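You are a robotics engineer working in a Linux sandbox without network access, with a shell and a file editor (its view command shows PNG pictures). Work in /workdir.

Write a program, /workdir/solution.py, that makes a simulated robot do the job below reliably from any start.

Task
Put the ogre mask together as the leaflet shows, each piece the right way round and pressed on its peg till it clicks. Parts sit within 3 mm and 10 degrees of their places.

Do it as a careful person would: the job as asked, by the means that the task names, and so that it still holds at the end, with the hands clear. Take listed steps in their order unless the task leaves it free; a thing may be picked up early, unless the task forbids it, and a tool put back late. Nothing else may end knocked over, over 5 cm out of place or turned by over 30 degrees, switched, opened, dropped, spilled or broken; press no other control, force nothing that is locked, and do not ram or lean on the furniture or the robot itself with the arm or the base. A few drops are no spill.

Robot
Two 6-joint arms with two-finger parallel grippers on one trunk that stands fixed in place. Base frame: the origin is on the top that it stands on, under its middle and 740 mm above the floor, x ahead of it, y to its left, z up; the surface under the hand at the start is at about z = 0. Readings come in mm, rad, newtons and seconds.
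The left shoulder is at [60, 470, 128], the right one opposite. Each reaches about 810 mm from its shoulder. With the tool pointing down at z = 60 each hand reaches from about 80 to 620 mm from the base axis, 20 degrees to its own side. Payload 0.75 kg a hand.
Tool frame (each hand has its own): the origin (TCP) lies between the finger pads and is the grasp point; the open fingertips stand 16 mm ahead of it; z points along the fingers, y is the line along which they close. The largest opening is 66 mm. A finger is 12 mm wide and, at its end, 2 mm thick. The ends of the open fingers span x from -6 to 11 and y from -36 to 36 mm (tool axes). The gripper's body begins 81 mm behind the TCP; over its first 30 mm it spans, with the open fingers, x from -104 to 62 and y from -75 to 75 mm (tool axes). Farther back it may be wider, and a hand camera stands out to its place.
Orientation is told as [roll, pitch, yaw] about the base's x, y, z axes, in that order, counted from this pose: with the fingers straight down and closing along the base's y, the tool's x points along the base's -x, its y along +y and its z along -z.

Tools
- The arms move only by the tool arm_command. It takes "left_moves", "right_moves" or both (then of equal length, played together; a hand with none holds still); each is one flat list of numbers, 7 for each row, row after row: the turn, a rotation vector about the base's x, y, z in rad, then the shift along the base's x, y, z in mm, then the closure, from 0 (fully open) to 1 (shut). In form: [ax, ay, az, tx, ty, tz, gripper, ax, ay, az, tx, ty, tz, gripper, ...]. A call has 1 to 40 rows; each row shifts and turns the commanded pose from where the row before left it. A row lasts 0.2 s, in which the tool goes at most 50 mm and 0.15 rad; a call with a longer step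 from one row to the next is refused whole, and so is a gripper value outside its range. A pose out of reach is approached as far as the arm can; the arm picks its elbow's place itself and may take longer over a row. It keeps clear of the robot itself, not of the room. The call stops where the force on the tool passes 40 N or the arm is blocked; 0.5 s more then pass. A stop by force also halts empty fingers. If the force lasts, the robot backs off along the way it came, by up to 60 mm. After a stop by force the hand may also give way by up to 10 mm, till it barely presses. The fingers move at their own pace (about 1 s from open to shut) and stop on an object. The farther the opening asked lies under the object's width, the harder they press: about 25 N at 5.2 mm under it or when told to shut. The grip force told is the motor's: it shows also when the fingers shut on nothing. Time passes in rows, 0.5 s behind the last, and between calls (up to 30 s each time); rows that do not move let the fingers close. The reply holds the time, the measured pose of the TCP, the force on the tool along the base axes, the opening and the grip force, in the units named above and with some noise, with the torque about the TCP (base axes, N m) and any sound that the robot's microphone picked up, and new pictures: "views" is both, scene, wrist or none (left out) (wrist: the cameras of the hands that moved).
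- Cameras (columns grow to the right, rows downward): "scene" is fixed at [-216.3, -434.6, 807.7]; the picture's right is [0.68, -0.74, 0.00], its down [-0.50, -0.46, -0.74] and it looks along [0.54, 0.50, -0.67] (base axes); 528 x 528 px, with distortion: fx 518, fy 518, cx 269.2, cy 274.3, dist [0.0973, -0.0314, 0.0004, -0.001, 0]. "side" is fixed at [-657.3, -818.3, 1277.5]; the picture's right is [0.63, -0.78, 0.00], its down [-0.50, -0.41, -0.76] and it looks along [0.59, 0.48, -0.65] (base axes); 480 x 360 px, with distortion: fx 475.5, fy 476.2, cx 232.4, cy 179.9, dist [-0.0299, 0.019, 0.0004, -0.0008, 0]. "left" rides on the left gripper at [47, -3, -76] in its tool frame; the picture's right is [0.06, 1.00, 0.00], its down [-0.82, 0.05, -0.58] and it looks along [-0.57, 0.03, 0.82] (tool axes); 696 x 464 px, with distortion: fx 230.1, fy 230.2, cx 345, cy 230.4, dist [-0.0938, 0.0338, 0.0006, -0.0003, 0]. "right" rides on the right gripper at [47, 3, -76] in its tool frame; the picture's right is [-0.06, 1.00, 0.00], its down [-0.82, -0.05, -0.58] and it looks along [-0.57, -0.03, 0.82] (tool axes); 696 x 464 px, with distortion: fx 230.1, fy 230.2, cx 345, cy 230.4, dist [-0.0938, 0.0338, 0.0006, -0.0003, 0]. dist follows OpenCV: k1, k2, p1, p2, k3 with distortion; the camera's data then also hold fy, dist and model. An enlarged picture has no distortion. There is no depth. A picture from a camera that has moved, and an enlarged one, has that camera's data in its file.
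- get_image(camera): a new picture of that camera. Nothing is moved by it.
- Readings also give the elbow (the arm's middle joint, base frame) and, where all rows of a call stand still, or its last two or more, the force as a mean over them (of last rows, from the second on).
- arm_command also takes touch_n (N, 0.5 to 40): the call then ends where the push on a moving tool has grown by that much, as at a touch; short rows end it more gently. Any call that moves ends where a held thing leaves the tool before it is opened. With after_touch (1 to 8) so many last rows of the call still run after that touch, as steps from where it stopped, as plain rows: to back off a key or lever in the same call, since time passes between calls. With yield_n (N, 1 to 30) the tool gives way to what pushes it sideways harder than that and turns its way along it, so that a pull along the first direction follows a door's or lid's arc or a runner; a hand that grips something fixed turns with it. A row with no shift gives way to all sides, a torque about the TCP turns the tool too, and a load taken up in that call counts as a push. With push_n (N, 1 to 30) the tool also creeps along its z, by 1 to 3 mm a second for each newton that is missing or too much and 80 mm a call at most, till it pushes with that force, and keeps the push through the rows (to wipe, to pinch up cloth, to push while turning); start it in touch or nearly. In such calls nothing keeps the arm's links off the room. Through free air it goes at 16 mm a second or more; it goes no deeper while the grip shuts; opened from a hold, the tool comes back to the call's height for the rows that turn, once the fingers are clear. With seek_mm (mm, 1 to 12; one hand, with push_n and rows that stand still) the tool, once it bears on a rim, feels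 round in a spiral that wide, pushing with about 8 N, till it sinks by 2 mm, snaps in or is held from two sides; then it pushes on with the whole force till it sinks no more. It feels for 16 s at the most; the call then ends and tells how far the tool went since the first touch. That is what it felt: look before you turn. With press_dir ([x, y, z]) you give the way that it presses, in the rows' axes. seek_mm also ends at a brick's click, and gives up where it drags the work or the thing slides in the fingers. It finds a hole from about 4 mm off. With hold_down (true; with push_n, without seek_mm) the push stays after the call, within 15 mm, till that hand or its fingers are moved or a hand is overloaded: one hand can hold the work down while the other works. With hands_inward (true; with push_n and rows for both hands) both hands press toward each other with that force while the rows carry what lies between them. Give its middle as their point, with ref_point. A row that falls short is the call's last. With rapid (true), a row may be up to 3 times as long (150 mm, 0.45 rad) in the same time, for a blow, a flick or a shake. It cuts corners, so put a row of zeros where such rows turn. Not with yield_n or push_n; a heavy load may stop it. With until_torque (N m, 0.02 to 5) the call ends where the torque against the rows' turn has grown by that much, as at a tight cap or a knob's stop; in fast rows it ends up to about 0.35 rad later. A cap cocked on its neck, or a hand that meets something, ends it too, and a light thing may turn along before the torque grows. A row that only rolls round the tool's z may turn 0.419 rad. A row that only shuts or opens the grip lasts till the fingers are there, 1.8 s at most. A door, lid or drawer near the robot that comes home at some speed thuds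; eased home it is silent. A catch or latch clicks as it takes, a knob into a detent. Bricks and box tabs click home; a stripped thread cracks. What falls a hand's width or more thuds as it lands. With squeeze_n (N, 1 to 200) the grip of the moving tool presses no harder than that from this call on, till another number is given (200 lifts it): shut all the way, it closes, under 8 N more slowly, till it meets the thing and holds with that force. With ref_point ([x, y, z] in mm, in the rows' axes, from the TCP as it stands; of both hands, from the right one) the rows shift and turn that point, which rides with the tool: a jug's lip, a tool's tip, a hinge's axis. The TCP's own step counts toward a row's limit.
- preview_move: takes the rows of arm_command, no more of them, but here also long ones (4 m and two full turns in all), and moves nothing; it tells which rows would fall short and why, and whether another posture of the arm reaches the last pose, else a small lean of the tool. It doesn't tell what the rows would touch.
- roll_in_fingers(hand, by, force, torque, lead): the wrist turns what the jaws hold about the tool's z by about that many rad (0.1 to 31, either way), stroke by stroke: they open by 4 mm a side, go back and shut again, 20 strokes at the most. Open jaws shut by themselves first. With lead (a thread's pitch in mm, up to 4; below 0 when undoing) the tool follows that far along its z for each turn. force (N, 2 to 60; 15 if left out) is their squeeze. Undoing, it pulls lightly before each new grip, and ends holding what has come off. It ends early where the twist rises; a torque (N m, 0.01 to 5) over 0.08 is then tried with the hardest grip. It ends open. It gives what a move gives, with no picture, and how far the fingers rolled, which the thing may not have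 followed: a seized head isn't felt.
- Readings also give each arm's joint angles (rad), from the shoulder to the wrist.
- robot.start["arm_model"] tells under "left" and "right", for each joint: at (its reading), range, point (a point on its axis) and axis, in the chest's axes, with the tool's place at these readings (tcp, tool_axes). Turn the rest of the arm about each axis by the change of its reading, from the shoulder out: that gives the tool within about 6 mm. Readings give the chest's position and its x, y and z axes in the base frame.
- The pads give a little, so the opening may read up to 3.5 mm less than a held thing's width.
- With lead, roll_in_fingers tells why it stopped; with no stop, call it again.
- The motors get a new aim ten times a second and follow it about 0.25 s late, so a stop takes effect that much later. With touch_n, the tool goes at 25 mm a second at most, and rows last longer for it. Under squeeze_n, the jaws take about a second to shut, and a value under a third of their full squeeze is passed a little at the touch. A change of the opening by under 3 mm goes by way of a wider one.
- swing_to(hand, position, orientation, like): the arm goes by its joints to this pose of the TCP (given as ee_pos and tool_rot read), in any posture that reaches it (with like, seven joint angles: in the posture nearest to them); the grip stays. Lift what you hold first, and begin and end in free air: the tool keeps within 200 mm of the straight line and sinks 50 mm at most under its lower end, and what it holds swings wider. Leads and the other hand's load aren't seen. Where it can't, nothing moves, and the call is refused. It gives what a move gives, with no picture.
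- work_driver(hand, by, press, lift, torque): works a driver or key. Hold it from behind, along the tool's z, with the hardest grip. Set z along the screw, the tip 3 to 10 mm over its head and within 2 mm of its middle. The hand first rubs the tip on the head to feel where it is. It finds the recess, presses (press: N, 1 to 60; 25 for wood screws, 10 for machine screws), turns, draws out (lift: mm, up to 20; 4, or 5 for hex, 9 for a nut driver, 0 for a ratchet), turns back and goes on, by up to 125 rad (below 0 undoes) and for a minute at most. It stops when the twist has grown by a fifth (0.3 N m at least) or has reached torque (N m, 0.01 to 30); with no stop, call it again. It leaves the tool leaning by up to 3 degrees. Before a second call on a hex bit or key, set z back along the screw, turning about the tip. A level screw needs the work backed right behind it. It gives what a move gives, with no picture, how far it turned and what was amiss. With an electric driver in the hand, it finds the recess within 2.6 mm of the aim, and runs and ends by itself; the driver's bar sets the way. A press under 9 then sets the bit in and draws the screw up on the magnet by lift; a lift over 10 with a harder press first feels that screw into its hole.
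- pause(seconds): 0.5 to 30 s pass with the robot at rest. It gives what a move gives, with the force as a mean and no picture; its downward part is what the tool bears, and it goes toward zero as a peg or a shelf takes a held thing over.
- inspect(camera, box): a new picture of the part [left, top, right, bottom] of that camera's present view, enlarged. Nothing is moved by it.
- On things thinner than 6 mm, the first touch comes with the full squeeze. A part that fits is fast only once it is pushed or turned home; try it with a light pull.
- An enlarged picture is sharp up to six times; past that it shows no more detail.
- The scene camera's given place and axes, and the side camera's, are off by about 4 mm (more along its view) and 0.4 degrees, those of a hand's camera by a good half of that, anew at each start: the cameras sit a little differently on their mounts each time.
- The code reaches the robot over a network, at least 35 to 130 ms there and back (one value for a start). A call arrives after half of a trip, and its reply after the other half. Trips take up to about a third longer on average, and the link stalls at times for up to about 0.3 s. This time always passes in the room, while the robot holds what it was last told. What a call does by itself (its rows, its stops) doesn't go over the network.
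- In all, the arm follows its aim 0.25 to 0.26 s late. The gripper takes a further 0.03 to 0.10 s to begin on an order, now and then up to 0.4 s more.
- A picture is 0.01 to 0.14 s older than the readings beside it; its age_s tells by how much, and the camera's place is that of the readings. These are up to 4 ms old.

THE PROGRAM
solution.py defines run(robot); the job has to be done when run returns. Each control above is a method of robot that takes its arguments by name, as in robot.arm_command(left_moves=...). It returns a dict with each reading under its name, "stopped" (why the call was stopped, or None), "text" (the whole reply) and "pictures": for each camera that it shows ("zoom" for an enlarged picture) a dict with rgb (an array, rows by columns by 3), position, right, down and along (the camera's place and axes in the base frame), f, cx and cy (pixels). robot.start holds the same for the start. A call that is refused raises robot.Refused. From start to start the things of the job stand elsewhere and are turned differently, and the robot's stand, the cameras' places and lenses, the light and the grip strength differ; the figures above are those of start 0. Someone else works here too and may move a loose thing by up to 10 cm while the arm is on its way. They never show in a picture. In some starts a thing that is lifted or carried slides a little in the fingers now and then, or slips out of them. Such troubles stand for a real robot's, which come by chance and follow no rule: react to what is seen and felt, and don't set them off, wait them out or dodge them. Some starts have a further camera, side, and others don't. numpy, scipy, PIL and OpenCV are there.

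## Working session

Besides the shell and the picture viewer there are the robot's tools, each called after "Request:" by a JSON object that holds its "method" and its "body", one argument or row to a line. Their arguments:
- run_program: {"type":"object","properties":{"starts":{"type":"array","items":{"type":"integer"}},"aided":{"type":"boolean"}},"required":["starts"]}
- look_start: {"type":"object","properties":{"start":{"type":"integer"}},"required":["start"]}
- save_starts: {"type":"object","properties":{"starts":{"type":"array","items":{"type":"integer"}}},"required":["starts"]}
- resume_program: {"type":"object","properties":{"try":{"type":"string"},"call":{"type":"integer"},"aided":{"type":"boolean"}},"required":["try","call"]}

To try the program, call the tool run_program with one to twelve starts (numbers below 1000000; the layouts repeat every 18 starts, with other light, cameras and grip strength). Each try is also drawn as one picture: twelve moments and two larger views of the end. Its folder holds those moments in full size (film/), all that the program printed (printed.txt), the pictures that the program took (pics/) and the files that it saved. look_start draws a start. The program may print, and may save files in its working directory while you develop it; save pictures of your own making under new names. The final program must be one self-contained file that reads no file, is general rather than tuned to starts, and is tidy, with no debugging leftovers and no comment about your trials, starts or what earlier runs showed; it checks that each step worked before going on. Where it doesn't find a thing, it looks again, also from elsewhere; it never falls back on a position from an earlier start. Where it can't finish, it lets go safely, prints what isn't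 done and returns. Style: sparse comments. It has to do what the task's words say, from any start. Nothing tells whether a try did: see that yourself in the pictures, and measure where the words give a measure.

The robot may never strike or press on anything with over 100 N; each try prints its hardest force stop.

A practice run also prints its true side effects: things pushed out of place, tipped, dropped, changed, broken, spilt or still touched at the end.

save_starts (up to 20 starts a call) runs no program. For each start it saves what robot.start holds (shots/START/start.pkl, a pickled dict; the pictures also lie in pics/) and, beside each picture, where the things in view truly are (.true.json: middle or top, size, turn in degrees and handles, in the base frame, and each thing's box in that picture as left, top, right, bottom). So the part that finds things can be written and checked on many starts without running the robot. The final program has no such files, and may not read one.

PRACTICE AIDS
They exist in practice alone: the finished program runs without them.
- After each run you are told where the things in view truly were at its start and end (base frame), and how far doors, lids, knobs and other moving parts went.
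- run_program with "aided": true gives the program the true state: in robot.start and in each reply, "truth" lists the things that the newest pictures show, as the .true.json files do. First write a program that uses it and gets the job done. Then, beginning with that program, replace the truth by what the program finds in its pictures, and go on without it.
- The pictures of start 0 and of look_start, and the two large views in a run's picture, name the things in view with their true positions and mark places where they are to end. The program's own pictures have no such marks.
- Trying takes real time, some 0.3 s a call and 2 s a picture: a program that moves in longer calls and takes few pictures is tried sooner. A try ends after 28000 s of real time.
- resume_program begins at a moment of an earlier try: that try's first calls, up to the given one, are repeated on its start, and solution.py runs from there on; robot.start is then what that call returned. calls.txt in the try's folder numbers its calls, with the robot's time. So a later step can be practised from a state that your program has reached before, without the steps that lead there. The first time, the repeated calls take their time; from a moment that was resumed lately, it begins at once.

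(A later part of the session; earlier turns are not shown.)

```bash
cd /workdir && wc -l src/*.py && cat src/a_head.py src/e_arm.py src/f_belief.py
```

```text
   90 src/a_head.py
  157 src/b_models.py
   61 src/c_parts.py
  384 src/d_vision.py
  149 src/e_arm.py
   75 src/f_belief.py
  257 src/g_hand.py
  258 src/h_scene.py
  256 src/i_handling.py
  166 src/j_job.py
 1853 total
"""Puts the ogre mask together in the leaflet's order.

The arm's readings are off by some millimetres and degrees, so every grasp and every
fit is steered by the hand cameras: drawn models of the mask and of each piece are
fitted to the pictures. Lengths are in mm; poses are 4 x 4 matrices.
"""
from functools import cached_property

import cv2
import numpy as np
from scipy.linalg import block_diag
from scipy.ndimage import gaussian_filter, map_coordinates
from scipy.spatial import cKDTree
from scipy.spatial.transform import Rotation


class Setback(Exception):
    """A step didn't work out and has to be begun again."""


def check(condition, trouble):
    if not condition:
        raise Setback(trouble)


def cheapest(options, default=None):
    return min(options, key=lambda option: option[0], default=default)


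def pose(shift=(0, 0, 0), turn=(0, 0, 0)):
    m = np.eye(4)
    m[:3, :3] = cv2.Rodrigues(np.array(turn, float))[0]
    m[:3, 3] = shift
    return m


def flat(x, y, z, yaw=0.0):
    return pose((x, y, z), (0, 0, yaw))


def lifted(m, height):
    return pose((0, 0, height)) @ m


def inv(m):
    return np.linalg.inv(m)


def carry(m, points):
    return np.asarray(points, float) @ m[:3, :3].T + m[:3, 3]


def turn_of(m):
    return Rotation.from_matrix(m[:3, :3]).as_rotvec()


def twist(m):
    return np.r_[m[:3, 3], turn_of(m)]


def gap(a, b):
    """The shift and turn, about the fixed axes, that lead from one pose to another."""
    return np.r_[b[:3, 3] - a[:3, 3], turn_of(b @ inv(a))]


def yaw_of(m):
    return np.arctan2(m[1, 0] - m[0, 1], m[0, 0] + m[1, 1])


def lean_of(m):
    """What is left of a pose's turn without its yaw."""
    return turn_of(m @ flat(0, 0, 0, -yaw_of(m)))


def tilt_of(m):
    return np.arccos(np.clip(m[2, 2], -1, 1))


def wrap(angle):
    return (angle + np.pi) % (2 * np.pi) - np.pi


def norm(v):
    return np.linalg.norm(v, axis=-1)


def unit(v):
    return v / np.maximum(norm(v), 1e-9)[..., None]




# ---------------------------------------------------------------- arms

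GRIP = pose((2.4, 0, 16), (0, np.pi, 0))
WRIST = 216
JOINTS = [0, 1, 3, 4, 5, 6]
PLAY = np.array([0.002, 0.011, 0.006, 0.001, 0.0015, 0.0015])
SAG = np.array([0, -0.013, -0.007, 0, -0.002, 0])


class Chain:
    """An arm's kinematics. Poses are those of the grip: its origin lies between the
    fingertips, its z points up the fingers and they close along its y."""

    def __init__(self, start, side):
        model = start['arm_model'][side]
        chest = pose(start['chest position'])
        self.home = np.array(model['at'])[JOINTS]
        self.limits = np.array(model['range'])[JOINTS]
        self.limits[4, 0] = 0.3  # nearer to straight, the wrist may flip over
        self.points = carry(chest, model['point'])[JOINTS]
        self.axes = unit(np.array(model['axis'])[JOINTS])
        axes = Rotation.from_matrix(np.transpose(model['tool_axes']))
        self.rest = chest @ pose(model['tcp'], axes.as_rotvec()) @ GRIP

    def links(self, q):
        """The grip's pose, and a point on each joint's axis with its direction."""
        m, points, axes = np.eye(4), [], []
        for point, axis, angle in zip(self.points, self.axes, q - self.home):
            points.append(carry(m, point))
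            axes.append(m[:3, :3] @ axis)
            step = pose(turn=axis * angle)
            step[:3, 3] = point - step[:3, :3] @ point
            m = m @ step
        return m @ self.rest, np.array(points), np.array(axes)

    def place(self, q):
        return self.links(q)[0]

    def refine(self, q, target, rounds=20):
        """The joint angles near q that give the pose, and whether they do."""
        scale = np.array([1, 1, 1, 200, 200, 200.0])
        for _ in range(rounds):
            place, points, axes = self.links(q)
            error = gap(place, target) * scale
            if norm(error) < 0.01:
                break
            slope = np.hstack([np.cross(axes, place[:3, 3] - points), axes]) * scale
            step = np.linalg.solve(slope @ slope.T + 20 * np.eye(6), slope @ error)
            q = q + step / max(1, abs(step).max() / 0.5)
        return q, norm(error) < 0.3

    def solve(self, target):
        """The joint angles for a pose, elbow up; None if it is out of comfortable reach."""
        wrist = carry(target, (0, 0, WRIST))
        if norm(wrist - self.points[1]) > 597:
            return None
        q = np.array([self.home[0], 0.1, 1.3, 0, 1.7, 0])
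        bearing = lambda point: np.arctan2(*(point - self.points[0])[1::-1])
        q[0] += self.axes[0, 2] * wrap(bearing(wrist) - bearing(self.points[4]))
        place, _, axes = self.links(q)
        q[5] = wrap(yaw_of(target) - yaw_of(place)) * np.sign(axes[5, 2])
        q, found = self.refine(q, target)
        q[5] = wrap(q[5])
        inside = (q > self.limits[:, 0] + 0.08).all() and (q < self.limits[:, 1] - 0.08).all()
        return q if found and inside else None


def read_grip(reply, side):
    turn = Rotation.from_euler('xyz', reply[side + '_tool_rot']) * Rotation.from_rotvec((0, np.pi, 0))
    return pose(reply[side + '_ee_pos'], turn.as_rotvec()) @ GRIP


class Drive(Chain):
    """Moves an arm by its readings. A joint comes to rest short of its `aim` by its
    sag and by the play that friction leaves it, so both are added to every command."""

    def __init__(self, robot, side):
        super().__init__(robot.start, side)
        self.robot, self.side = robot, side
        self.closure, self.snaps, self.pops = 0.0, 0, 0
        self.sag, self.free_sag = SAG.copy(), SAG.copy()
        self.note(robot.start)
        self.aim = self.q + SAG

    def note(self, reply):
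        self.q = self.refine(np.array(reply[self.side + '_joint angles'])[JOINTS], read_grip(reply, self.side), 3)[0]
        self.width = reply[self.side + '_grip_width']
        self.load = reply[self.side + '_ft_force'][2]
        heard = str(reply.get('heard'))
        self.snaps += heard.count('snap') + heard.count('click')
        self.pops += heard.count('pop')

    def send(self, aims):
        """Commands one row for each set of angles."""
        for first in range(0, len(aims), 40):
            poses = [self.place(q) @ inv(GRIP) for q in [self.aim, *aims[first:first + 40]]]
            rows = [gap(a, b) for a, b in zip(poses, poses[1:])]
            moves = [float(v) for row in rows for v in (*row[3:], *row[:3], self.closure)]
            reply = self.robot.arm_command(**{self.side + '_moves': moves})
            self.note(reply)
            if reply['stopped'] or 'out of reach' in reply['text']:
                self.aim, self.sag = self.q, SAG.copy()
                raise Setback(reply['stopped'] or 'the arm fell short')
            self.aim = aims[first:first + 40][-1]

    def line(self, goal, pace):
        """The angles along a straight line to the goal, eased at both ends."""
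        first, last = self.place(self.q), self.place(goal)
        spin = wrap(yaw_of(last) - yaw_of(first))
        by_joints = (goal - self.q) @ self.links((self.q + goal) / 2)[2][:, 2]
        spin += 2 * np.pi * round((by_joints - spin) / (2 * np.pi))
        lean = lean_of(last) - lean_of(first)
        shift = last[:3, 3] - first[:3, 3]
        count = int(np.ceil(1.5 * max(norm(shift) / pace, (abs(spin) + norm(lean)) / 0.13, 0.1)))
        t = np.linspace(0, 1, count + 1)[1:]
        path = [self.q]
        for s in t * t * (3 - 2 * t):
            m = pose(first[:3, 3] + s * shift, lean_of(first) + s * lean) @ flat(0, 0, 0, yaw_of(first) + s * spin)
            path.append(self.refine(path[-1], m)[0])

    def follow(self, aims, slack, trust):
        """Sends the aims, and learns the sag of the joints that moved."""
        before = self.q
        self.send([*aims, aims[-1]])
        self.sag += trust * (abs(self.q - before) > 0.002) * (self.aim - self.q - slack - self.sag)

    def drive(self, goal, pace=40):
        path = self.line(goal, pace)
        slack = self.aim - self.q - self.sag
        for change in np.diff(path, axis=0):
            slack = np.clip(slack + change, -PLAY, PLAY)
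        leads = np.linspace(self.aim - self.q, self.sag + slack, len(path))
        self.follow((path + leads)[1:], slack, 0.5)
        self.free_sag = self.sag.copy()

    def step(self, change, rows=1):
        """A short move of the joints. One that stuck last time is led further."""
        slack, way = self.aim - self.q - self.sag, np.sign(change)
        slack = np.where(way, way * np.maximum(way * slack, PLAY), np.clip(slack, -PLAY - 0.002, PLAY + 0.002))
        aims = np.linspace(self.q, self.q + change, rows + 1)[1:] + self.sag + slack
        self.follow(aims, way * PLAY, 0.4 * abs(way))

    def relax(self):
        """Takes the push off whatever the hand touches."""
        self.sag = self.free_sag.copy()
        self.send([self.q + self.sag] * 2)


class Belief:
    """A Kalman filter over the arms' errors and the places of the things."""

    def __init__(self):
        self.x, self.cov = np.zeros(0), np.zeros((0, 0))

    def add(self, values, spread):
        self.x = np.r_[self.x, values]
        self.cov = block_diag(self.cov, np.diag(np.square(spread)))
        return np.arange(len(self.x) - len(values), len(self.x))

    def loosen(self, slots, spread, keep=1.0):
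        self.x[slots] *= keep
        self.cov[slots] *= keep
        self.cov[:, slots] *= keep
        self.cov[slots, slots] += np.square(spread)

    def linear(self, function, slots):
        """A function of the state: its value and its slope."""
        value = function(self.x)
        slope = np.zeros((len(value), len(self.x)))
        for slot in slots:
            x = self.x.copy()
            x[slot] += 1e-4
            slope[:, slot] = (function(x) - value) / 1e-4
        return value, slope

    def update(self, misfit, slots, firmness, doubt):
        """Draws `misfit` toward zero, unless it is too large to believe. `doubt` is the
        covariance of what the measurement's own firmness leaves out."""
        eye, before = np.eye(len(doubt)), self.x
        for _ in range(2):
            value, slope = self.linear(misfit, slots)
            value = value + slope @ (before - self.x)
            weight = np.linalg.solve(eye + firmness @ (doubt + slope @ self.cov @ slope.T), firmness)
            gain = self.cov @ slope.T @ weight
            self.x = before - gain @ value
        if value @ weight @ value > 36:
            self.x = before
            return False
        self.cov = self.cov - gain @ slope @ self.cov
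        self.cov = (self.cov + self.cov.T) / 2
        return True


class Thing:
    """Something that lies level, at a place that the belief holds."""

    def __init__(self, belief, name, place, spread):
        self.belief, self.name, self.z = belief, name, place[2, 3]
        self.model = PIECES.get(name, MASK)
        self.slots = belief.add([*place[:2, 3], yaw_of(place)], [spread, spread, spread / 60])

    def place(self, x=None):
        x, y, yaw = (self.belief.x if x is None else x)[self.slots]
        return flat(x, y, self.z, yaw)

    def unsettle(self, spread):
        self.belief.loosen(self.slots, [spread, spread, spread / 100])

    def learn(self, arm, fit):
        """Takes in a fit. One that disagrees with the belief means that the thing has moved."""
        ray = np.r_[inv(fit.place)[:3, 3], 0, 0, 0]
        if self.model is MASK:
            doubt = np.diag(np.square([0.3, 0.3, 0.4, 0.003, 0.003, 0.0015])) + np.outer(ray, ray) * 0.002 ** 2
        else:
            doubt = np.diag(np.square([0.5, 0.5, 1, 0.05, 0.05, 0.02])) + np.outer(ray, ray) * 0.015 ** 2
        misfit = lambda x: twist(inv(arm.eye(x) @ fit.place) @ self.place(x))
        for _ in range(2):
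            if self.belief.update(misfit, np.r_[arm.slots, self.slots], fit.firmness, doubt):
                return True
            self.unsettle(60)
        return False
```

```bash
cd /workdir && cat src/g_hand.py src/h_scene.py
```

```text
JOINT_ERROR = np.radians([1, 0.7, 0.7, 3.5, 3.5, 3])
BASE_ERROR = np.array([8.0, 8.0, 2.0])
MOUNT_ERROR = np.array([2, 2, 2, 0.004, 0.004, 0.004])
LOCAL_ERROR = np.array([0.8, 0.8, 0.8, 0.003, 0.003, 0.003])
STIFFNESS = np.array([200, 500, 420, 40, 70, 20]) * 1000.0
FINGER_SHAPE = np.array([(0, y * side, z) for side in (1, -1) for y, z in ((25, 5), (55, 50))], float)
HAND_SHAPE = np.array([(x, y * side, z) for z in (95, 128) for side in (1, -1) for x, y in (
    (22, 75), (-22, 75), (0, 45), (-62, 22), (-35, 22), (60, 22), (106, 15))], float)
HOVER = 60


def clearance(points):
    """How far points are from the robot's pole and bases, the leaflet and the room's sides."""
    x, y, z = np.moveaxis(points, -1, 0)
    pole = np.hypot(x + 0.35 * np.maximum(z - 70, 0), y) - np.interp(z, [35, 100], [47, 24])
    bases = np.maximum(np.hypot(x - 60, abs(y) - 470) - np.interp(z, [25, 60], [115, 70]), z - 190)
    leaflet = np.max([0.88 * (505 + 0.16 * y + 0.53 * z - x), y - 105, z - 275], 0)
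    sides = np.minimum(770 - x, np.maximum(200 - x, 555 - y))
    return np.min([pole, bases, leaflet, sides], 0)


class Arm(Drive):
    """An arm whose true pose is estimated. Its errors are offsets of the joints and of its
    base, the seat of its camera, and a small rest that changes as it moves."""

    def __init__(self, robot, side, belief):
        self.belief = belief
        self.slots = belief.add(np.zeros(21), np.r_[JOINT_ERROR, BASE_ERROR, MOUNT_ERROR, LOCAL_ERROR])
        self.q = np.zeros(6)
        super().__init__(robot, side)
        self.lens = View(robot.start['pictures'][side])
        self.mount = inv(self.place(self.q)) @ self.lens.read
        self.knows_fingers = self.parked = False
        self.held, self.hold, self.free_load = None, np.eye(4), 3.0

    def note(self, reply):
        before = self.q
        super().note(reply)
        self.first_view = None
        keep = np.exp(-norm(self.q - before) / 0.6 - 0.01)
        self.belief.loosen(self.slots[15:], LOCAL_ERROR * np.sqrt(1 - keep ** 2), keep)

    def errors(self, x=None):
        return (self.belief.x if x is None else x)[self.slots]

    def grip(self, x=None):
        e = self.errors(x)
        m = self.place(self.q + e[:6])
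        return pose(m[:3, 3] + e[6:9] + e[15:18], e[18:]) @ pose(-m[:3, 3]) @ m

    def camera(self, x=None):
        """The camera's pose in the grip's frame."""
        e = self.errors(x)
        return self.mount @ pose(e[9:12], e[12:15])

    def eye(self, x=None):
        return self.grip(x) @ self.camera(x)

    def angles(self, target):
        """The readings at which the grip would truly be at a pose, or None."""
        e = self.errors()
        q = self.solve(pose(target[:3, 3] - e[6:9] - e[15:18], -e[18:]) @ pose(-target[:3, 3]) @ target)
        return None if q is None else q - e[:6]

    def effort(self, target, rise=HOVER + 12, floor=25):
        """How awkward a pose is; infinite if the arm can't take it and rise from it."""
        if self.angles(lifted(target, rise)) is None:
            return np.inf
        q = self.angles(target)
        if q is None:
            return np.inf
        shape = np.vstack([FINGER_SHAPE, HAND_SHAPE])
        room = min(clearance(carry(target, shape)).min(), clearance(carry(self.place(q), shape)).min() + 5,
                   carry(target, HAND_SHAPE)[:, 2].min() - floor)
        if room < 0:
            return np.inf
        roll = abs(q[5])
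        return 0.3 * roll + 4 * max(0, roll - 2.6) + 3 * norm(lean_of(target)) + (max(0, 30 - room) / 12) ** 2

    def go(self, target, pace=40):
        q = self.angles(target)
        check(q is not None, 'a place is out of reach')
        self.drive(q, pace)

    def rise(self, target, height):
        """The angles for a pose that is raised to a height, or as far toward it as the arm reaches."""
        lowest = min(target[2, 3], carry(target, HAND_SHAPE)[:, 2].min() - 10)
        for lift in np.linspace(max(0, height - lowest), 0, 8):
            q = self.angles(lifted(target, lift))
            if q is not None:
                return q
        return None

    def in_the_open(self, q):
        """The angles that bring the hand far enough from the pole and the leaflet to turn."""
        m = start = self.place(q)
        for _ in range(8):
            if clearance(carry(m, (0, 0, 100))) > 125:
                break
            m = pose(np.r_[20 * unit((300, 100) - m[:2, 3]), 0]) @ m
        if m is start:
            return q
        moved, found = self.refine(q, m)
        return np.r_[moved[:5], q[5]] if found else q

    def travel(self, target, height):
        """Goes up, across with the fingertips at least at that height, and down to a pose."""
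        self.parked = False
        goal, up = self.angles(target), self.rise(self.grip(), height)
        check(goal is not None, 'a place is out of reach')
        up = self.q if up is None or abs(up[5] - self.q[5]) > 1 else up
        over = self.rise(target, height)
        route = [up, over]
        if abs(over[5] - up[5]) > 0.6:
            route = [up, self.in_the_open(up), self.in_the_open(over), over]
        for q in route + [goal]:
            if abs(q - self.q).max() > 0.015:
                self.drive(q, 30 if self.held else 45)

    def slope(self, point):
        """How a point of the room that rides with the grip shifts and turns with each joint."""
        _, points, axes = self.links(self.q + self.errors()[:6])
        return np.hstack([np.cross(axes, point - points), axes])

    def correct(self, error, point, fine):
        """Takes out a small error at a point. The stickier joints stay still where they can,
        at the price of a slight lean."""
        weights = np.array([1, 1, 1, 15, 15, 60])
        slope, free = self.slope(point) * weights, np.ones(6, bool)
        least = {1: 0.04 if fine else 0.01, 0: 0.015 if fine else 0.005, 2: 0.002, 3: 0.0012, 4: 0.0012, 5: 0.005}
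        change = np.linalg.solve(slope.T, error * weights)
        for joint, limit in least.items():
            if abs(change[joint]) < limit:
                free[joint], change[joint] = False, 0
                change[free] = np.linalg.lstsq(slope[free].T, error * weights, rcond=None)[0]
        self.step(change, 1 + int(max(norm(error[:3]) / 5, norm(error[3:]) / 0.08)))

    def error(self, target):
        """The shift and turn that would bring the grip, or what it holds, to a pose."""
        return gap(self.grip() @ self.hold, target)

    def advance(self, error, fine):
        """One correcting step; False if it was meant to go down and mostly didn't."""
        before = (self.grip() @ self.hold)[:3, 3]
        self.correct(error, before, fine)
        sunk = before[2] - (self.grip() @ self.hold)[2, 3]
        if error[2] < -2.5 and sunk > -0.7 * error[2]:
            self.free_load = max(self.load, (self.free_load + self.load) / 2, 1.0)
        return error[2] >= 0 or sunk > -0.4 * error[2]

    def descend(self, target, within, level=1.0):
        """Comes down in short steps till the grip, or what it holds, is at a pose or touches
        something. Gives the height that is left."""
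        for _ in range(30):
            error = self.error(target)
            height, off = -error[2], norm(error[:2])
            if abs(height) < level and off < within and abs(error[5]) < 0.015 * max(1, within):
                break
            if abs(height) < level or (height > 0 and off > 2 * within + 0.4 * height):
                error[2] = 0
            elif height > 3:
                error[2] = -max(0.6 * height, 3)
            if not self.advance(error, abs(height) < 8) and self.load > self.free_load + 6:
                self.relax()
                break
            within *= 1.02
        return -self.error(target)[2]

    def push(self, target, floor):
        """Goes down a peg till it clicks, sticks, or is `floor` above the pose."""
        snaps, within, sinking = self.snaps, 0.55, True
        for _ in range(45):
            error = self.error(target)
            height, force = -error[2], self.load - self.free_load
            if self.snaps > snaps or height < floor or (not sinking and force > (4 if height > 5 else 20)):
                break
            if not sinking and force > 4:
                self.bear_down(3)
                continue
            if height > PEG_HEIGHT + 0.8 and norm(error[:2]) > within:
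                error[2], within = 0, 1.05 * within
            else:
                error[2] = -1.7
            sinking = self.advance(error, True)
        self.relax()

    def bear_down(self, force):
        """Adds about so many newtons straight down at the grip, or at what it holds."""
        aim = self.aim - force * self.slope((self.grip() @ self.hold)[:3, 3])[:, 2] / STIFFNESS
        self.send([aim, aim])

    def set_width(self, width):
        closure = float(np.clip(1 - width / 66, 0, 1))
        if abs(closure - self.closure) > 0.01:
            self.closure = closure
            self.send([self.aim])

    def let_go(self, width):
        self.held, self.hold = None, np.eye(4)
        self.set_width(width)

    def picture(self, points=None, margin=0):
        """A picture, enlarged to these points of the room if some are given."""
        if points is None:
            view = View(self.robot.get_image(camera=self.side)['pictures'][self.side])
        else:
            seen = carry(inv(self.eye()), points)
            uv = np.clip(self.lens.pixel(seen), 0, self.lens.size)
            low, high = uv.min(0), uv.max(0)
            half = (high - low) / 2 + margin * self.lens.f / max(seen[:, 2].mean(), 30)
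            half = self.lens.size / 2 * np.clip((2 * half / self.lens.size).max(), 1 / 6, 1)
            centre = np.clip((low + high) / 2, half, self.lens.size - half)
            box = [int(v) for v in np.r_[centre - half, centre + half]]
            view = View(self.robot.inspect(camera=self.side, box=box)['pictures']['zoom'])
        self.first_view = self.first_view or (self.place(self.q), view.read)
        place, read = self.first_view  # the arm may creep while it stands
        self.q = self.refine(self.q, view.read @ inv(read) @ place, 3)[0]
        return view

    def cover(self, view):
        """The pixels that the fingers and what they hold may hide."""
        hidden = finger_cover(view, inv(self.camera()), self.width)
        if self.held:
            view.cover_piece(hidden, PIECES[self.held], inv(self.camera()) @ self.hold)
        return widen(hidden, 2)

    def find_fingers(self):
        """Learns the camera's seat from the open fingertips."""
        view = self.picture(carry(self.grip(), [(0, -48, 10), (0, 48, 10)]))
        fit = fit_model(self.width, view, inv(self.camera()), view.blank(), [4, 4, 4, 1e-3, 1e-3, 1e-3],
                        [(1.2, 5), (0.6, 4), (0.3, 3)])
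        self.knows_fingers = fit.share > 0.7 and self.belief.update(
            lambda x: (self.camera(x) @ fit.place)[:3, 3], self.slots, fit.firmness[:3, :3], 0.04 * np.eye(3))

    def see_held(self, view=None):
        """Finds how the piece sits in the fingers, for it may have slid or swung. False if that isn't clear."""
        check(self.width > 6, 'the piece is not in the fingers')
        model = PIECES[self.held]
        view = view or self.picture(carry(self.grip() @ self.hold, model.corners()), 8)
        hidden = finger_cover(view, inv(self.camera()), self.width)
        swings = self.held != 'jewel'  # that one looks the same however it leans

        def trial(slide):
            fit = fit_bodies([(model, slide @ self.hold, hidden)], view, inv(self.camera()),
                             [3, 1, 2, 0.012, 0.12 if swings else 0.003, 0.05], [(0.8, 5), (0.5, 4), (0.5, 4), (0.3, 3)])
            return fit.share, self.camera() @ fit.place @ slide @ self.hold

        share, hold = trial(np.eye(4))
        if share < 0.65:
            slides = [pose((x, 0, z), (0, swing, 0)) for x in (-8, -4, 0, 4, 8) for z in (-3, 0)
                      for swing in ((-0.25, 0, 0.25) if swings else (0,))]
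            other = max(map(trial, slides), key=lambda result: result[0])
            share, hold = other if other[0] > share + 0.08 else (share, hold)
        self.hold = hold if share > 0.45 else self.hold
        return share > 0.45


# ---------------------------------------------------------------- the scene

# The leaflet's order, with each socket's place on the mask.
STEPS = [('nose', (0, 0, 0)), ('eye', (34.1, 26, 0)), ('eye', (-34.1, 26, 0)), ('diadem', (0, 87.9, 0)),
         ('eyebrow', (36, 57, 0)), ('eyebrow', (-36, 57, 0)), ('mouth', (0, -72.1, 0)), ('moustache', (0, -38, 0)),
         ('ear ornament', (89.8, 8, EAR_LEVEL)), ('ear ornament', (-89.8, 8, EAR_LEVEL)), ('jewel', (0, 90.9, 15))]

# Each piece's width, and the (x, y, z, yaw) at which the fingertips hold it so that they
# clear the pieces that are on the mask by then.
GRASPS = {'nose': (52, [(0, 2.3, 6, 0)]), 'eye': (30, [(0, 0, 4.2, 0)]), 'diadem': (45, [(0, 9.4, 5.5, 0)]),
          'eyebrow': (15.6, [(0, 1.7, 7.5, 0)]), 'mouth': (26.5, [(0, -1.5, 6.5, 0)]),
          'moustache': (20.5, [(28, -2.2, 8, -0.06), (-28, -2.2, 8, np.pi + 0.06)]),
          'ear ornament': (25.4, [(0, 0, 12, np.pi / 2)]), 'jewel': (20, [(0, 0, 3.5, 0)])}

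# These leave the fingers no room at their seats: they are let go on the peg and then pressed.
CRAMPED = ('moustache', 'ear ornament')

PARKING = {'left': flat(270, 350, 230, -0.5), 'right': flat(300, -350, 200, 0.4)}
TABLE = (0, 760, -340, 480)

# Where the cameras look over the table: (arm, x, y, distance, yaw).
STATIONS = [('left', 340, 170, 360, -1.57), ('left', 340, 20, 360, -1.57), ('left', 360, 320, 360, -1.57),
            ('left', 160, 190, 300, -0.3), ('left', 560, 240, 300, 0), ('right', 170, -70, 300, 0.3),
            ('right', 420, -60, 300, 0.3), ('left', 360, 230, 300, 0), ('right', 280, -250, 300, 1.57),
            ('right', 250, 60, 300, 1.57), ('left', 200, 330, 280, -2.2), ('left', 560, 380, 280, -0.8)]


class Scene:
    """What is known of the mask and the pieces, and the ways of looking at them."""

    def __init__(self, robot):
        self.belief = Belief()
        self.arms = {side: Arm(robot, side, self.belief) for side in PARKING}
        self.mask, self.loose, self.mounted = None, [], []

    def travel(self, arm, target):
        """Moves a hand over everything on the table, once the other one is out of the way."""
        for other in self.arms.values():
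            if other is not arm:
                self.park(other)
        way = np.linspace(arm.grip()[:2, 3], target[:2, 3], 20)
        foot, reach = 0, 50
        if arm.held:
            points = carry(arm.grip() @ arm.hold, PIECES[arm.held].rings()) - arm.grip()[:3, 3]
            foot, reach = points[..., 2].min(), max(norm(points[..., :2]).max(), 30) + 10
        over_mask = self.mask is None or self.obstacles(level=25).query(way)[0].min() < reach
        arm.travel(target, (75 if over_mask else 45) - foot)

    def park(self, arm):
        if not arm.parked:
            arm.travel(PARKING[arm.side], 110)
            arm.parked = True

    def look_at(self, arm, point, distance, yaw, aside=0):
        """Brings a point into the part of the camera's view that the fingers leave free."""
        def aimed(turn, pitch):
            m = flat(*point, yaw + turn) @ pose(turn=(0, pitch, 0)) @ pose((44.6 - distance / 5, aside, distance - 92))
            return arm.effort(m, 0) + 3 * abs(turn), m

        effort, target = cheapest(aimed(turn, pitch) for turn in (0, -0.4, 0.4, -0.9, 0.9)
                                  for pitch in (0, -0.25, -0.5, -0.7))
        if effort < np.inf:
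            self.travel(arm, target)
        return effort < np.inf

    def cover_mounted(self, view, mask, but=None):
        """The pixels that the mounted pieces may hide of the mask, or of one of them."""
        hidden = view.blank()
        for entry in self.mounted:
            name, seat = entry
            if but is None or (entry is not but and seat[2, 3] + PIECES[name].top > but[1][2, 3] + 1):
                view.cover_piece(hidden, PIECES[name], mask @ seat)
        return widen(hidden, 2)

    def cover_known(self, arm, view):
        """The pixels that the fingers and the known pieces may hide."""
        camera = inv(arm.eye())
        known = self.cover_mounted(view, camera @ self.mask.place())
        for thing in self.loose:
            view.cover_piece(known, thing.model, camera @ thing.place())
        return arm.cover(view) | widen(known, 3)

    def fit_mask(self, view, guess, hidden, slack, steps):
        """Fits the mask together with the pieces that are on it."""
        bodies = [(MASK, np.eye(4), hidden | peg_cover(view, guess) | self.cover_mounted(view, guess))]
        bodies += [(PIECES[entry[0]], entry[1], hidden | self.cover_mounted(view, guess, entry))
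                   for entry in self.mounted]
        return fit_bodies(bodies, view, guess, slack, steps)

    def search_mask(self, arm, view):
        """Finds the mask anywhere in a picture."""
        hidden = arm.cover(view)
        plan = Plan(view, arm.eye(), hidden, (-50, 620, -420, 280), FACE_Z, 4.0)
        best = Fit(None)
        for half in (0, np.pi):
            _, x, y, yaw = plan.match(MASK, np.array([285, -70]), 230, half + np.arange(15) * np.pi / 15)
            fit = Fit(inv(arm.eye()) @ flat(x, y, FACE_Z, yaw))
            for steps in ([(3, 6), (2, 5), (1.3, 5)], [(1.3, 5), (0.9, 4), (0.7, 3)]):
                fit = self.fit_mask(view, fit.place, hidden, [20, 20, 20, 0.1, 0.1, 0.1], steps)
            best = max(best, fit, key=lambda f: f.share)
        if best.share < 0.55 or best.count < 80:
            return False
        if self.mask is None or norm(twist(inv(arm.eye() @ best.place) @ self.mask.place())[5:]) > 0.3:
            seen = arm.eye() @ best.place
            self.mask = Thing(self.belief, 'mask', flat(*seen[:2, 3], FACE_Z, yaw_of(seen)), 60)
        return self.mask.learn(arm, best)

    def see_mask(self, arm, view):
        """Finds the mask in a picture, near where it is believed to be."""
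        fit = self.fit_mask(view, inv(arm.eye()) @ self.mask.place(), arm.cover(view),
                            [5, 5, 4, 0.02, 0.02, 0.04], FINE + [(0.4, 3)])
        return fit.share > 0.6 and fit.count > 60 and self.mask.learn(arm, fit)

    def find_mask(self):
        arm = self.arms['right']
        for x, y, yaw in ((280, -100, 1.0), (280, -100, 0), (300, 30, 1.5), (280, -230, 1.5), (180, -100, 2.2)):
            if self.look_at(arm, (x, y, FACE_Z), 330, yaw) and self.search_mask(arm, arm.picture()):
                return
        raise Setback('the mask is not to be seen')

    def calibrate(self):
        """Learns each arm's errors by looking at the mask from several sides."""
        for arm in self.arms.values():
            self.park(arm)
            arm.find_fingers()
        self.find_mask()
        for side, yaws in (('right', (2.2, 0, 1.2)), ('left', (-1.2, -2, -0.4))):
            arm, seen = self.arms[side], 0
            for yaw in yaws:
                if self.look_at(arm, self.mask.place()[:3, 3], 230, yaw):
                    if seen or self.search_mask(arm, arm.picture()):
                        view = arm.picture(carry(self.mask.place(), MASK.corners()), 10)
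                        seen += self.see_mask(arm, view) or self.search_mask(arm, view)
                    if not arm.knows_fingers:
                        arm.find_fingers()
            check(seen, 'the %s camera cannot make out the mask' % side)

    def fit_piece(self, arm, view, name, place):
        return fit_model(PIECES[name], view, inv(arm.eye()) @ place, arm.cover(view), [6, 6, 3, 0.02, 0.02, 0.15], FINE)

    def spot_pieces(self, arm, view):
        """Adds the pieces on the table that a picture shows and that aren't known yet."""
        hidden = self.cover_known(arm, view) | mask_cover(view, inv(arm.eye()) @ self.mask.place())
        plan = Plan(view, arm.eye(), hidden, TABLE, 10, 2.0)
        for middle, reach, colours in plan.blobs():
            if middle[0] < 25 or clearance(np.r_[middle, 0]) < 0:
                continue
            guesses = [(name, flat(x, y, 0, yaw)) for score, x, y, yaw, name
                       in plan.identify(middle, reach, colours)[:3] if score > 0.15]
            if guesses:
                close = arm.picture(np.vstack([carry(place, PIECES[name].corners()) for name, place in guesses]), 8)
                fit, name, place = max(((self.fit_piece(arm, close, *guess), *guess) for guess in guesses),
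                                       key=lambda result: result[0].share)
                piece = Thing(self.belief, name, place, 20)
                if fit.share > 0.56 and fit.count > 25 and piece.learn(arm, fit):
                    self.loose = [other for other in self.loose
                                  if norm(other.place()[:2, 3] - piece.place()[:2, 3]) > 16] + [piece]

    def survey(self, enough):
        """Looks over the table from one place after another, till enough is found."""
        for side, x, y, distance, yaw in STATIONS:
            if enough():
                break
            arm = self.arms[side]
            if self.look_at(arm, (x, y, 0), distance, yaw):
                self.spot_pieces(arm, arm.picture())

    def count(self, name):
        return sum(piece.name == name for piece in self.loose)

    def see_piece(self, arm, piece, roughly):
        """Makes sure of a piece's place. If it has gone, looks round for it."""
        model, guesses = piece.model, [piece.place()]
        view = arm.picture() if roughly else arm.picture(carry(piece.place(), model.corners()), 12)
        if roughly:
            x, y = piece.place()[:2, 3]
            plan = Plan(view, arm.eye(), arm.cover(view), (x - 120, x + 120, y - 120, y + 120), 10, 1.5)
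            turns = np.linspace(-0.24, 0.24, 5) if model.period else np.zeros(1)
            _, x, y, yaw = plan.match(model, np.array([x, y]), 25, yaw_of(piece.place()) + turns)
            guesses.append(flat(x, y, 0, yaw))
        fit = max((self.fit_piece(arm, view, piece.name, guess) for guess in guesses), key=lambda fit: fit.count)
        if not (fit.share > 0.52 and fit.count > 20 and piece.learn(arm, fit)):
            self.loose.remove(piece)
            self.look_round(arm, piece.place()[:2, 3])
            raise Setback('the %s is not where it was' % piece.name)

    def look_round(self, arm, point):
        if self.look_at(arm, (*point, 0), 300, yaw_of(arm.grip())):
            self.spot_pieces(arm, arm.picture())

    def odd_spot(self, arm, view, name, wood, refuted):
        """The point that most looks like an unknown piece of this colour, or None."""
        camera = inv(arm.eye())
        points = np.dstack([*np.meshgrid(np.arange(0, 760, 4.0), np.arange(-620, 520, 4.0)), np.full((285, 190), 8.0)])
        points[..., 2] += FACE_Z * (lookup(MASK.depth, MASK.texel(carry(inv(self.mask.place()), points)[..., :2])) > 0)
        odd = evidence(view, wood, [PIECES[name].colour], camera @ self.mask.place(), self.cover_known(arm, view))
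        seen = carry(camera, points)
        score = lookup(cv2.GaussianBlur(np.maximum(odd, 0), (0, 0), 3), view.pixel(seen))
        score *= (clearance(points) > 8) * np.clip(2.6 - norm(seen) / 250, 0, 1)
        for point in refuted:
            score *= norm(points - point) > 45
        return points.reshape(-1, 3)[score.argmax()] if score.max() > 0.35 else None

    def study(self, arm, name, point, wood):
        """The pose of a piece that lies anyhow near a point, from views all round it; None if it isn't there."""
        model, looks, votes = PIECES[name], [], []
        reach = model.radius + 25
        corner = np.r_[point[:2] - reach, -2]
        grid = corner + 1.5 * np.stack(np.indices((int(reach / 0.75),) * 2 + (56,)), -1)
        bearing = np.arctan2(*(point - arm.points[0])[1::-1])
        for turn, aside in ((-0.7, 105), (0.7, 105), (0.7, -105), (-0.7, -105)):
            if self.look_at(arm, point, 175, bearing + turn, aside) or self.look_at(arm, point, 175, bearing, aside / 2):
                view = arm.picture([point], reach)
                camera, hidden = inv(arm.eye()), self.cover_known(arm, view)
                odd = evidence(view, wood, [model.colour] + [mark[0] for mark in model.marks],
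                               camera @ self.mask.place(), hidden)
                looks.append((view, arm.eye(), hidden))
                votes.append(lookup(odd, view.pixel(carry(camera, grid))))
        if len(looks) < 2:
            return None
        field = (np.mean(votes, 0) + np.min(votes, 0)) / 2
        if field.max() < 0.2:
            return None
        share, place = max((fit_all_round(model, looks, guess) for guess in search_poses(model, field, corner, 1.5)[:6]),
                           key=lambda result: result[0])
        return place if share > 0.45 else None

    def find_stray(self, name, near):
        """Looks for a piece that has fallen, first near a point. Gives the hand to take it with, and its pose."""
        nearer = lambda xy: 'right' if norm(xy - self.arms['right'].points[0, :2]) < 570 else 'left'
        stations = [] if near is None else [(nearer(near), *near, 300, yaw) for yaw in (1.4, -1.4)]
        refuted = []
        for side, x, y, distance, yaw in stations + STATIONS:
            arm = self.arms[side]
            if self.look_at(arm, (x, y, 0), distance, yaw):
                view = arm.picture()
                wood = wood_colour(view, arm.cover(view))
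                point = self.odd_spot(arm, view, name, wood, refuted)
                if point is not None:
                    arm = self.arms[nearer(point[:2])]
                    place = self.study(arm, name, point, wood)
                    if place is not None:
                        return arm, place
                    refuted.append(point)
        raise Setback('no %s is to be seen' % name)

    def obstacles(self, but=None, level=0):
        """A tree of the points, seen from above, of all that stands higher than a level."""
        face, ears = ([np.c_[size * outline, np.full(len(outline), z)] for size in (0.3, 0.55, 0.8, 1)]
                      for outline, z in ((MASK.rim[::4], 0), (oval(0, 10, 109, 50, 60), EAR_LEVEL)))
        pegs = [np.add(socket, [(-5, 0, PEG_HEIGHT), (5, 0, PEG_HEIGHT)]) for _, socket in STEPS]
        mounted = [carry(seat, PIECES[name].rings()[[1, 8], ::4]).reshape(-1, 3) for name, seat in self.mounted]
        points = [carry(self.mask.place(), np.vstack(face + ears + pegs + mounted))]
        points += [carry(piece.place(), piece.model.rings()[1, ::4]) for piece in self.loose if piece is not but]
        points = np.vstack(points)
        return cKDTree(points[points[:, 2] > min(level, 45), :2])
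```

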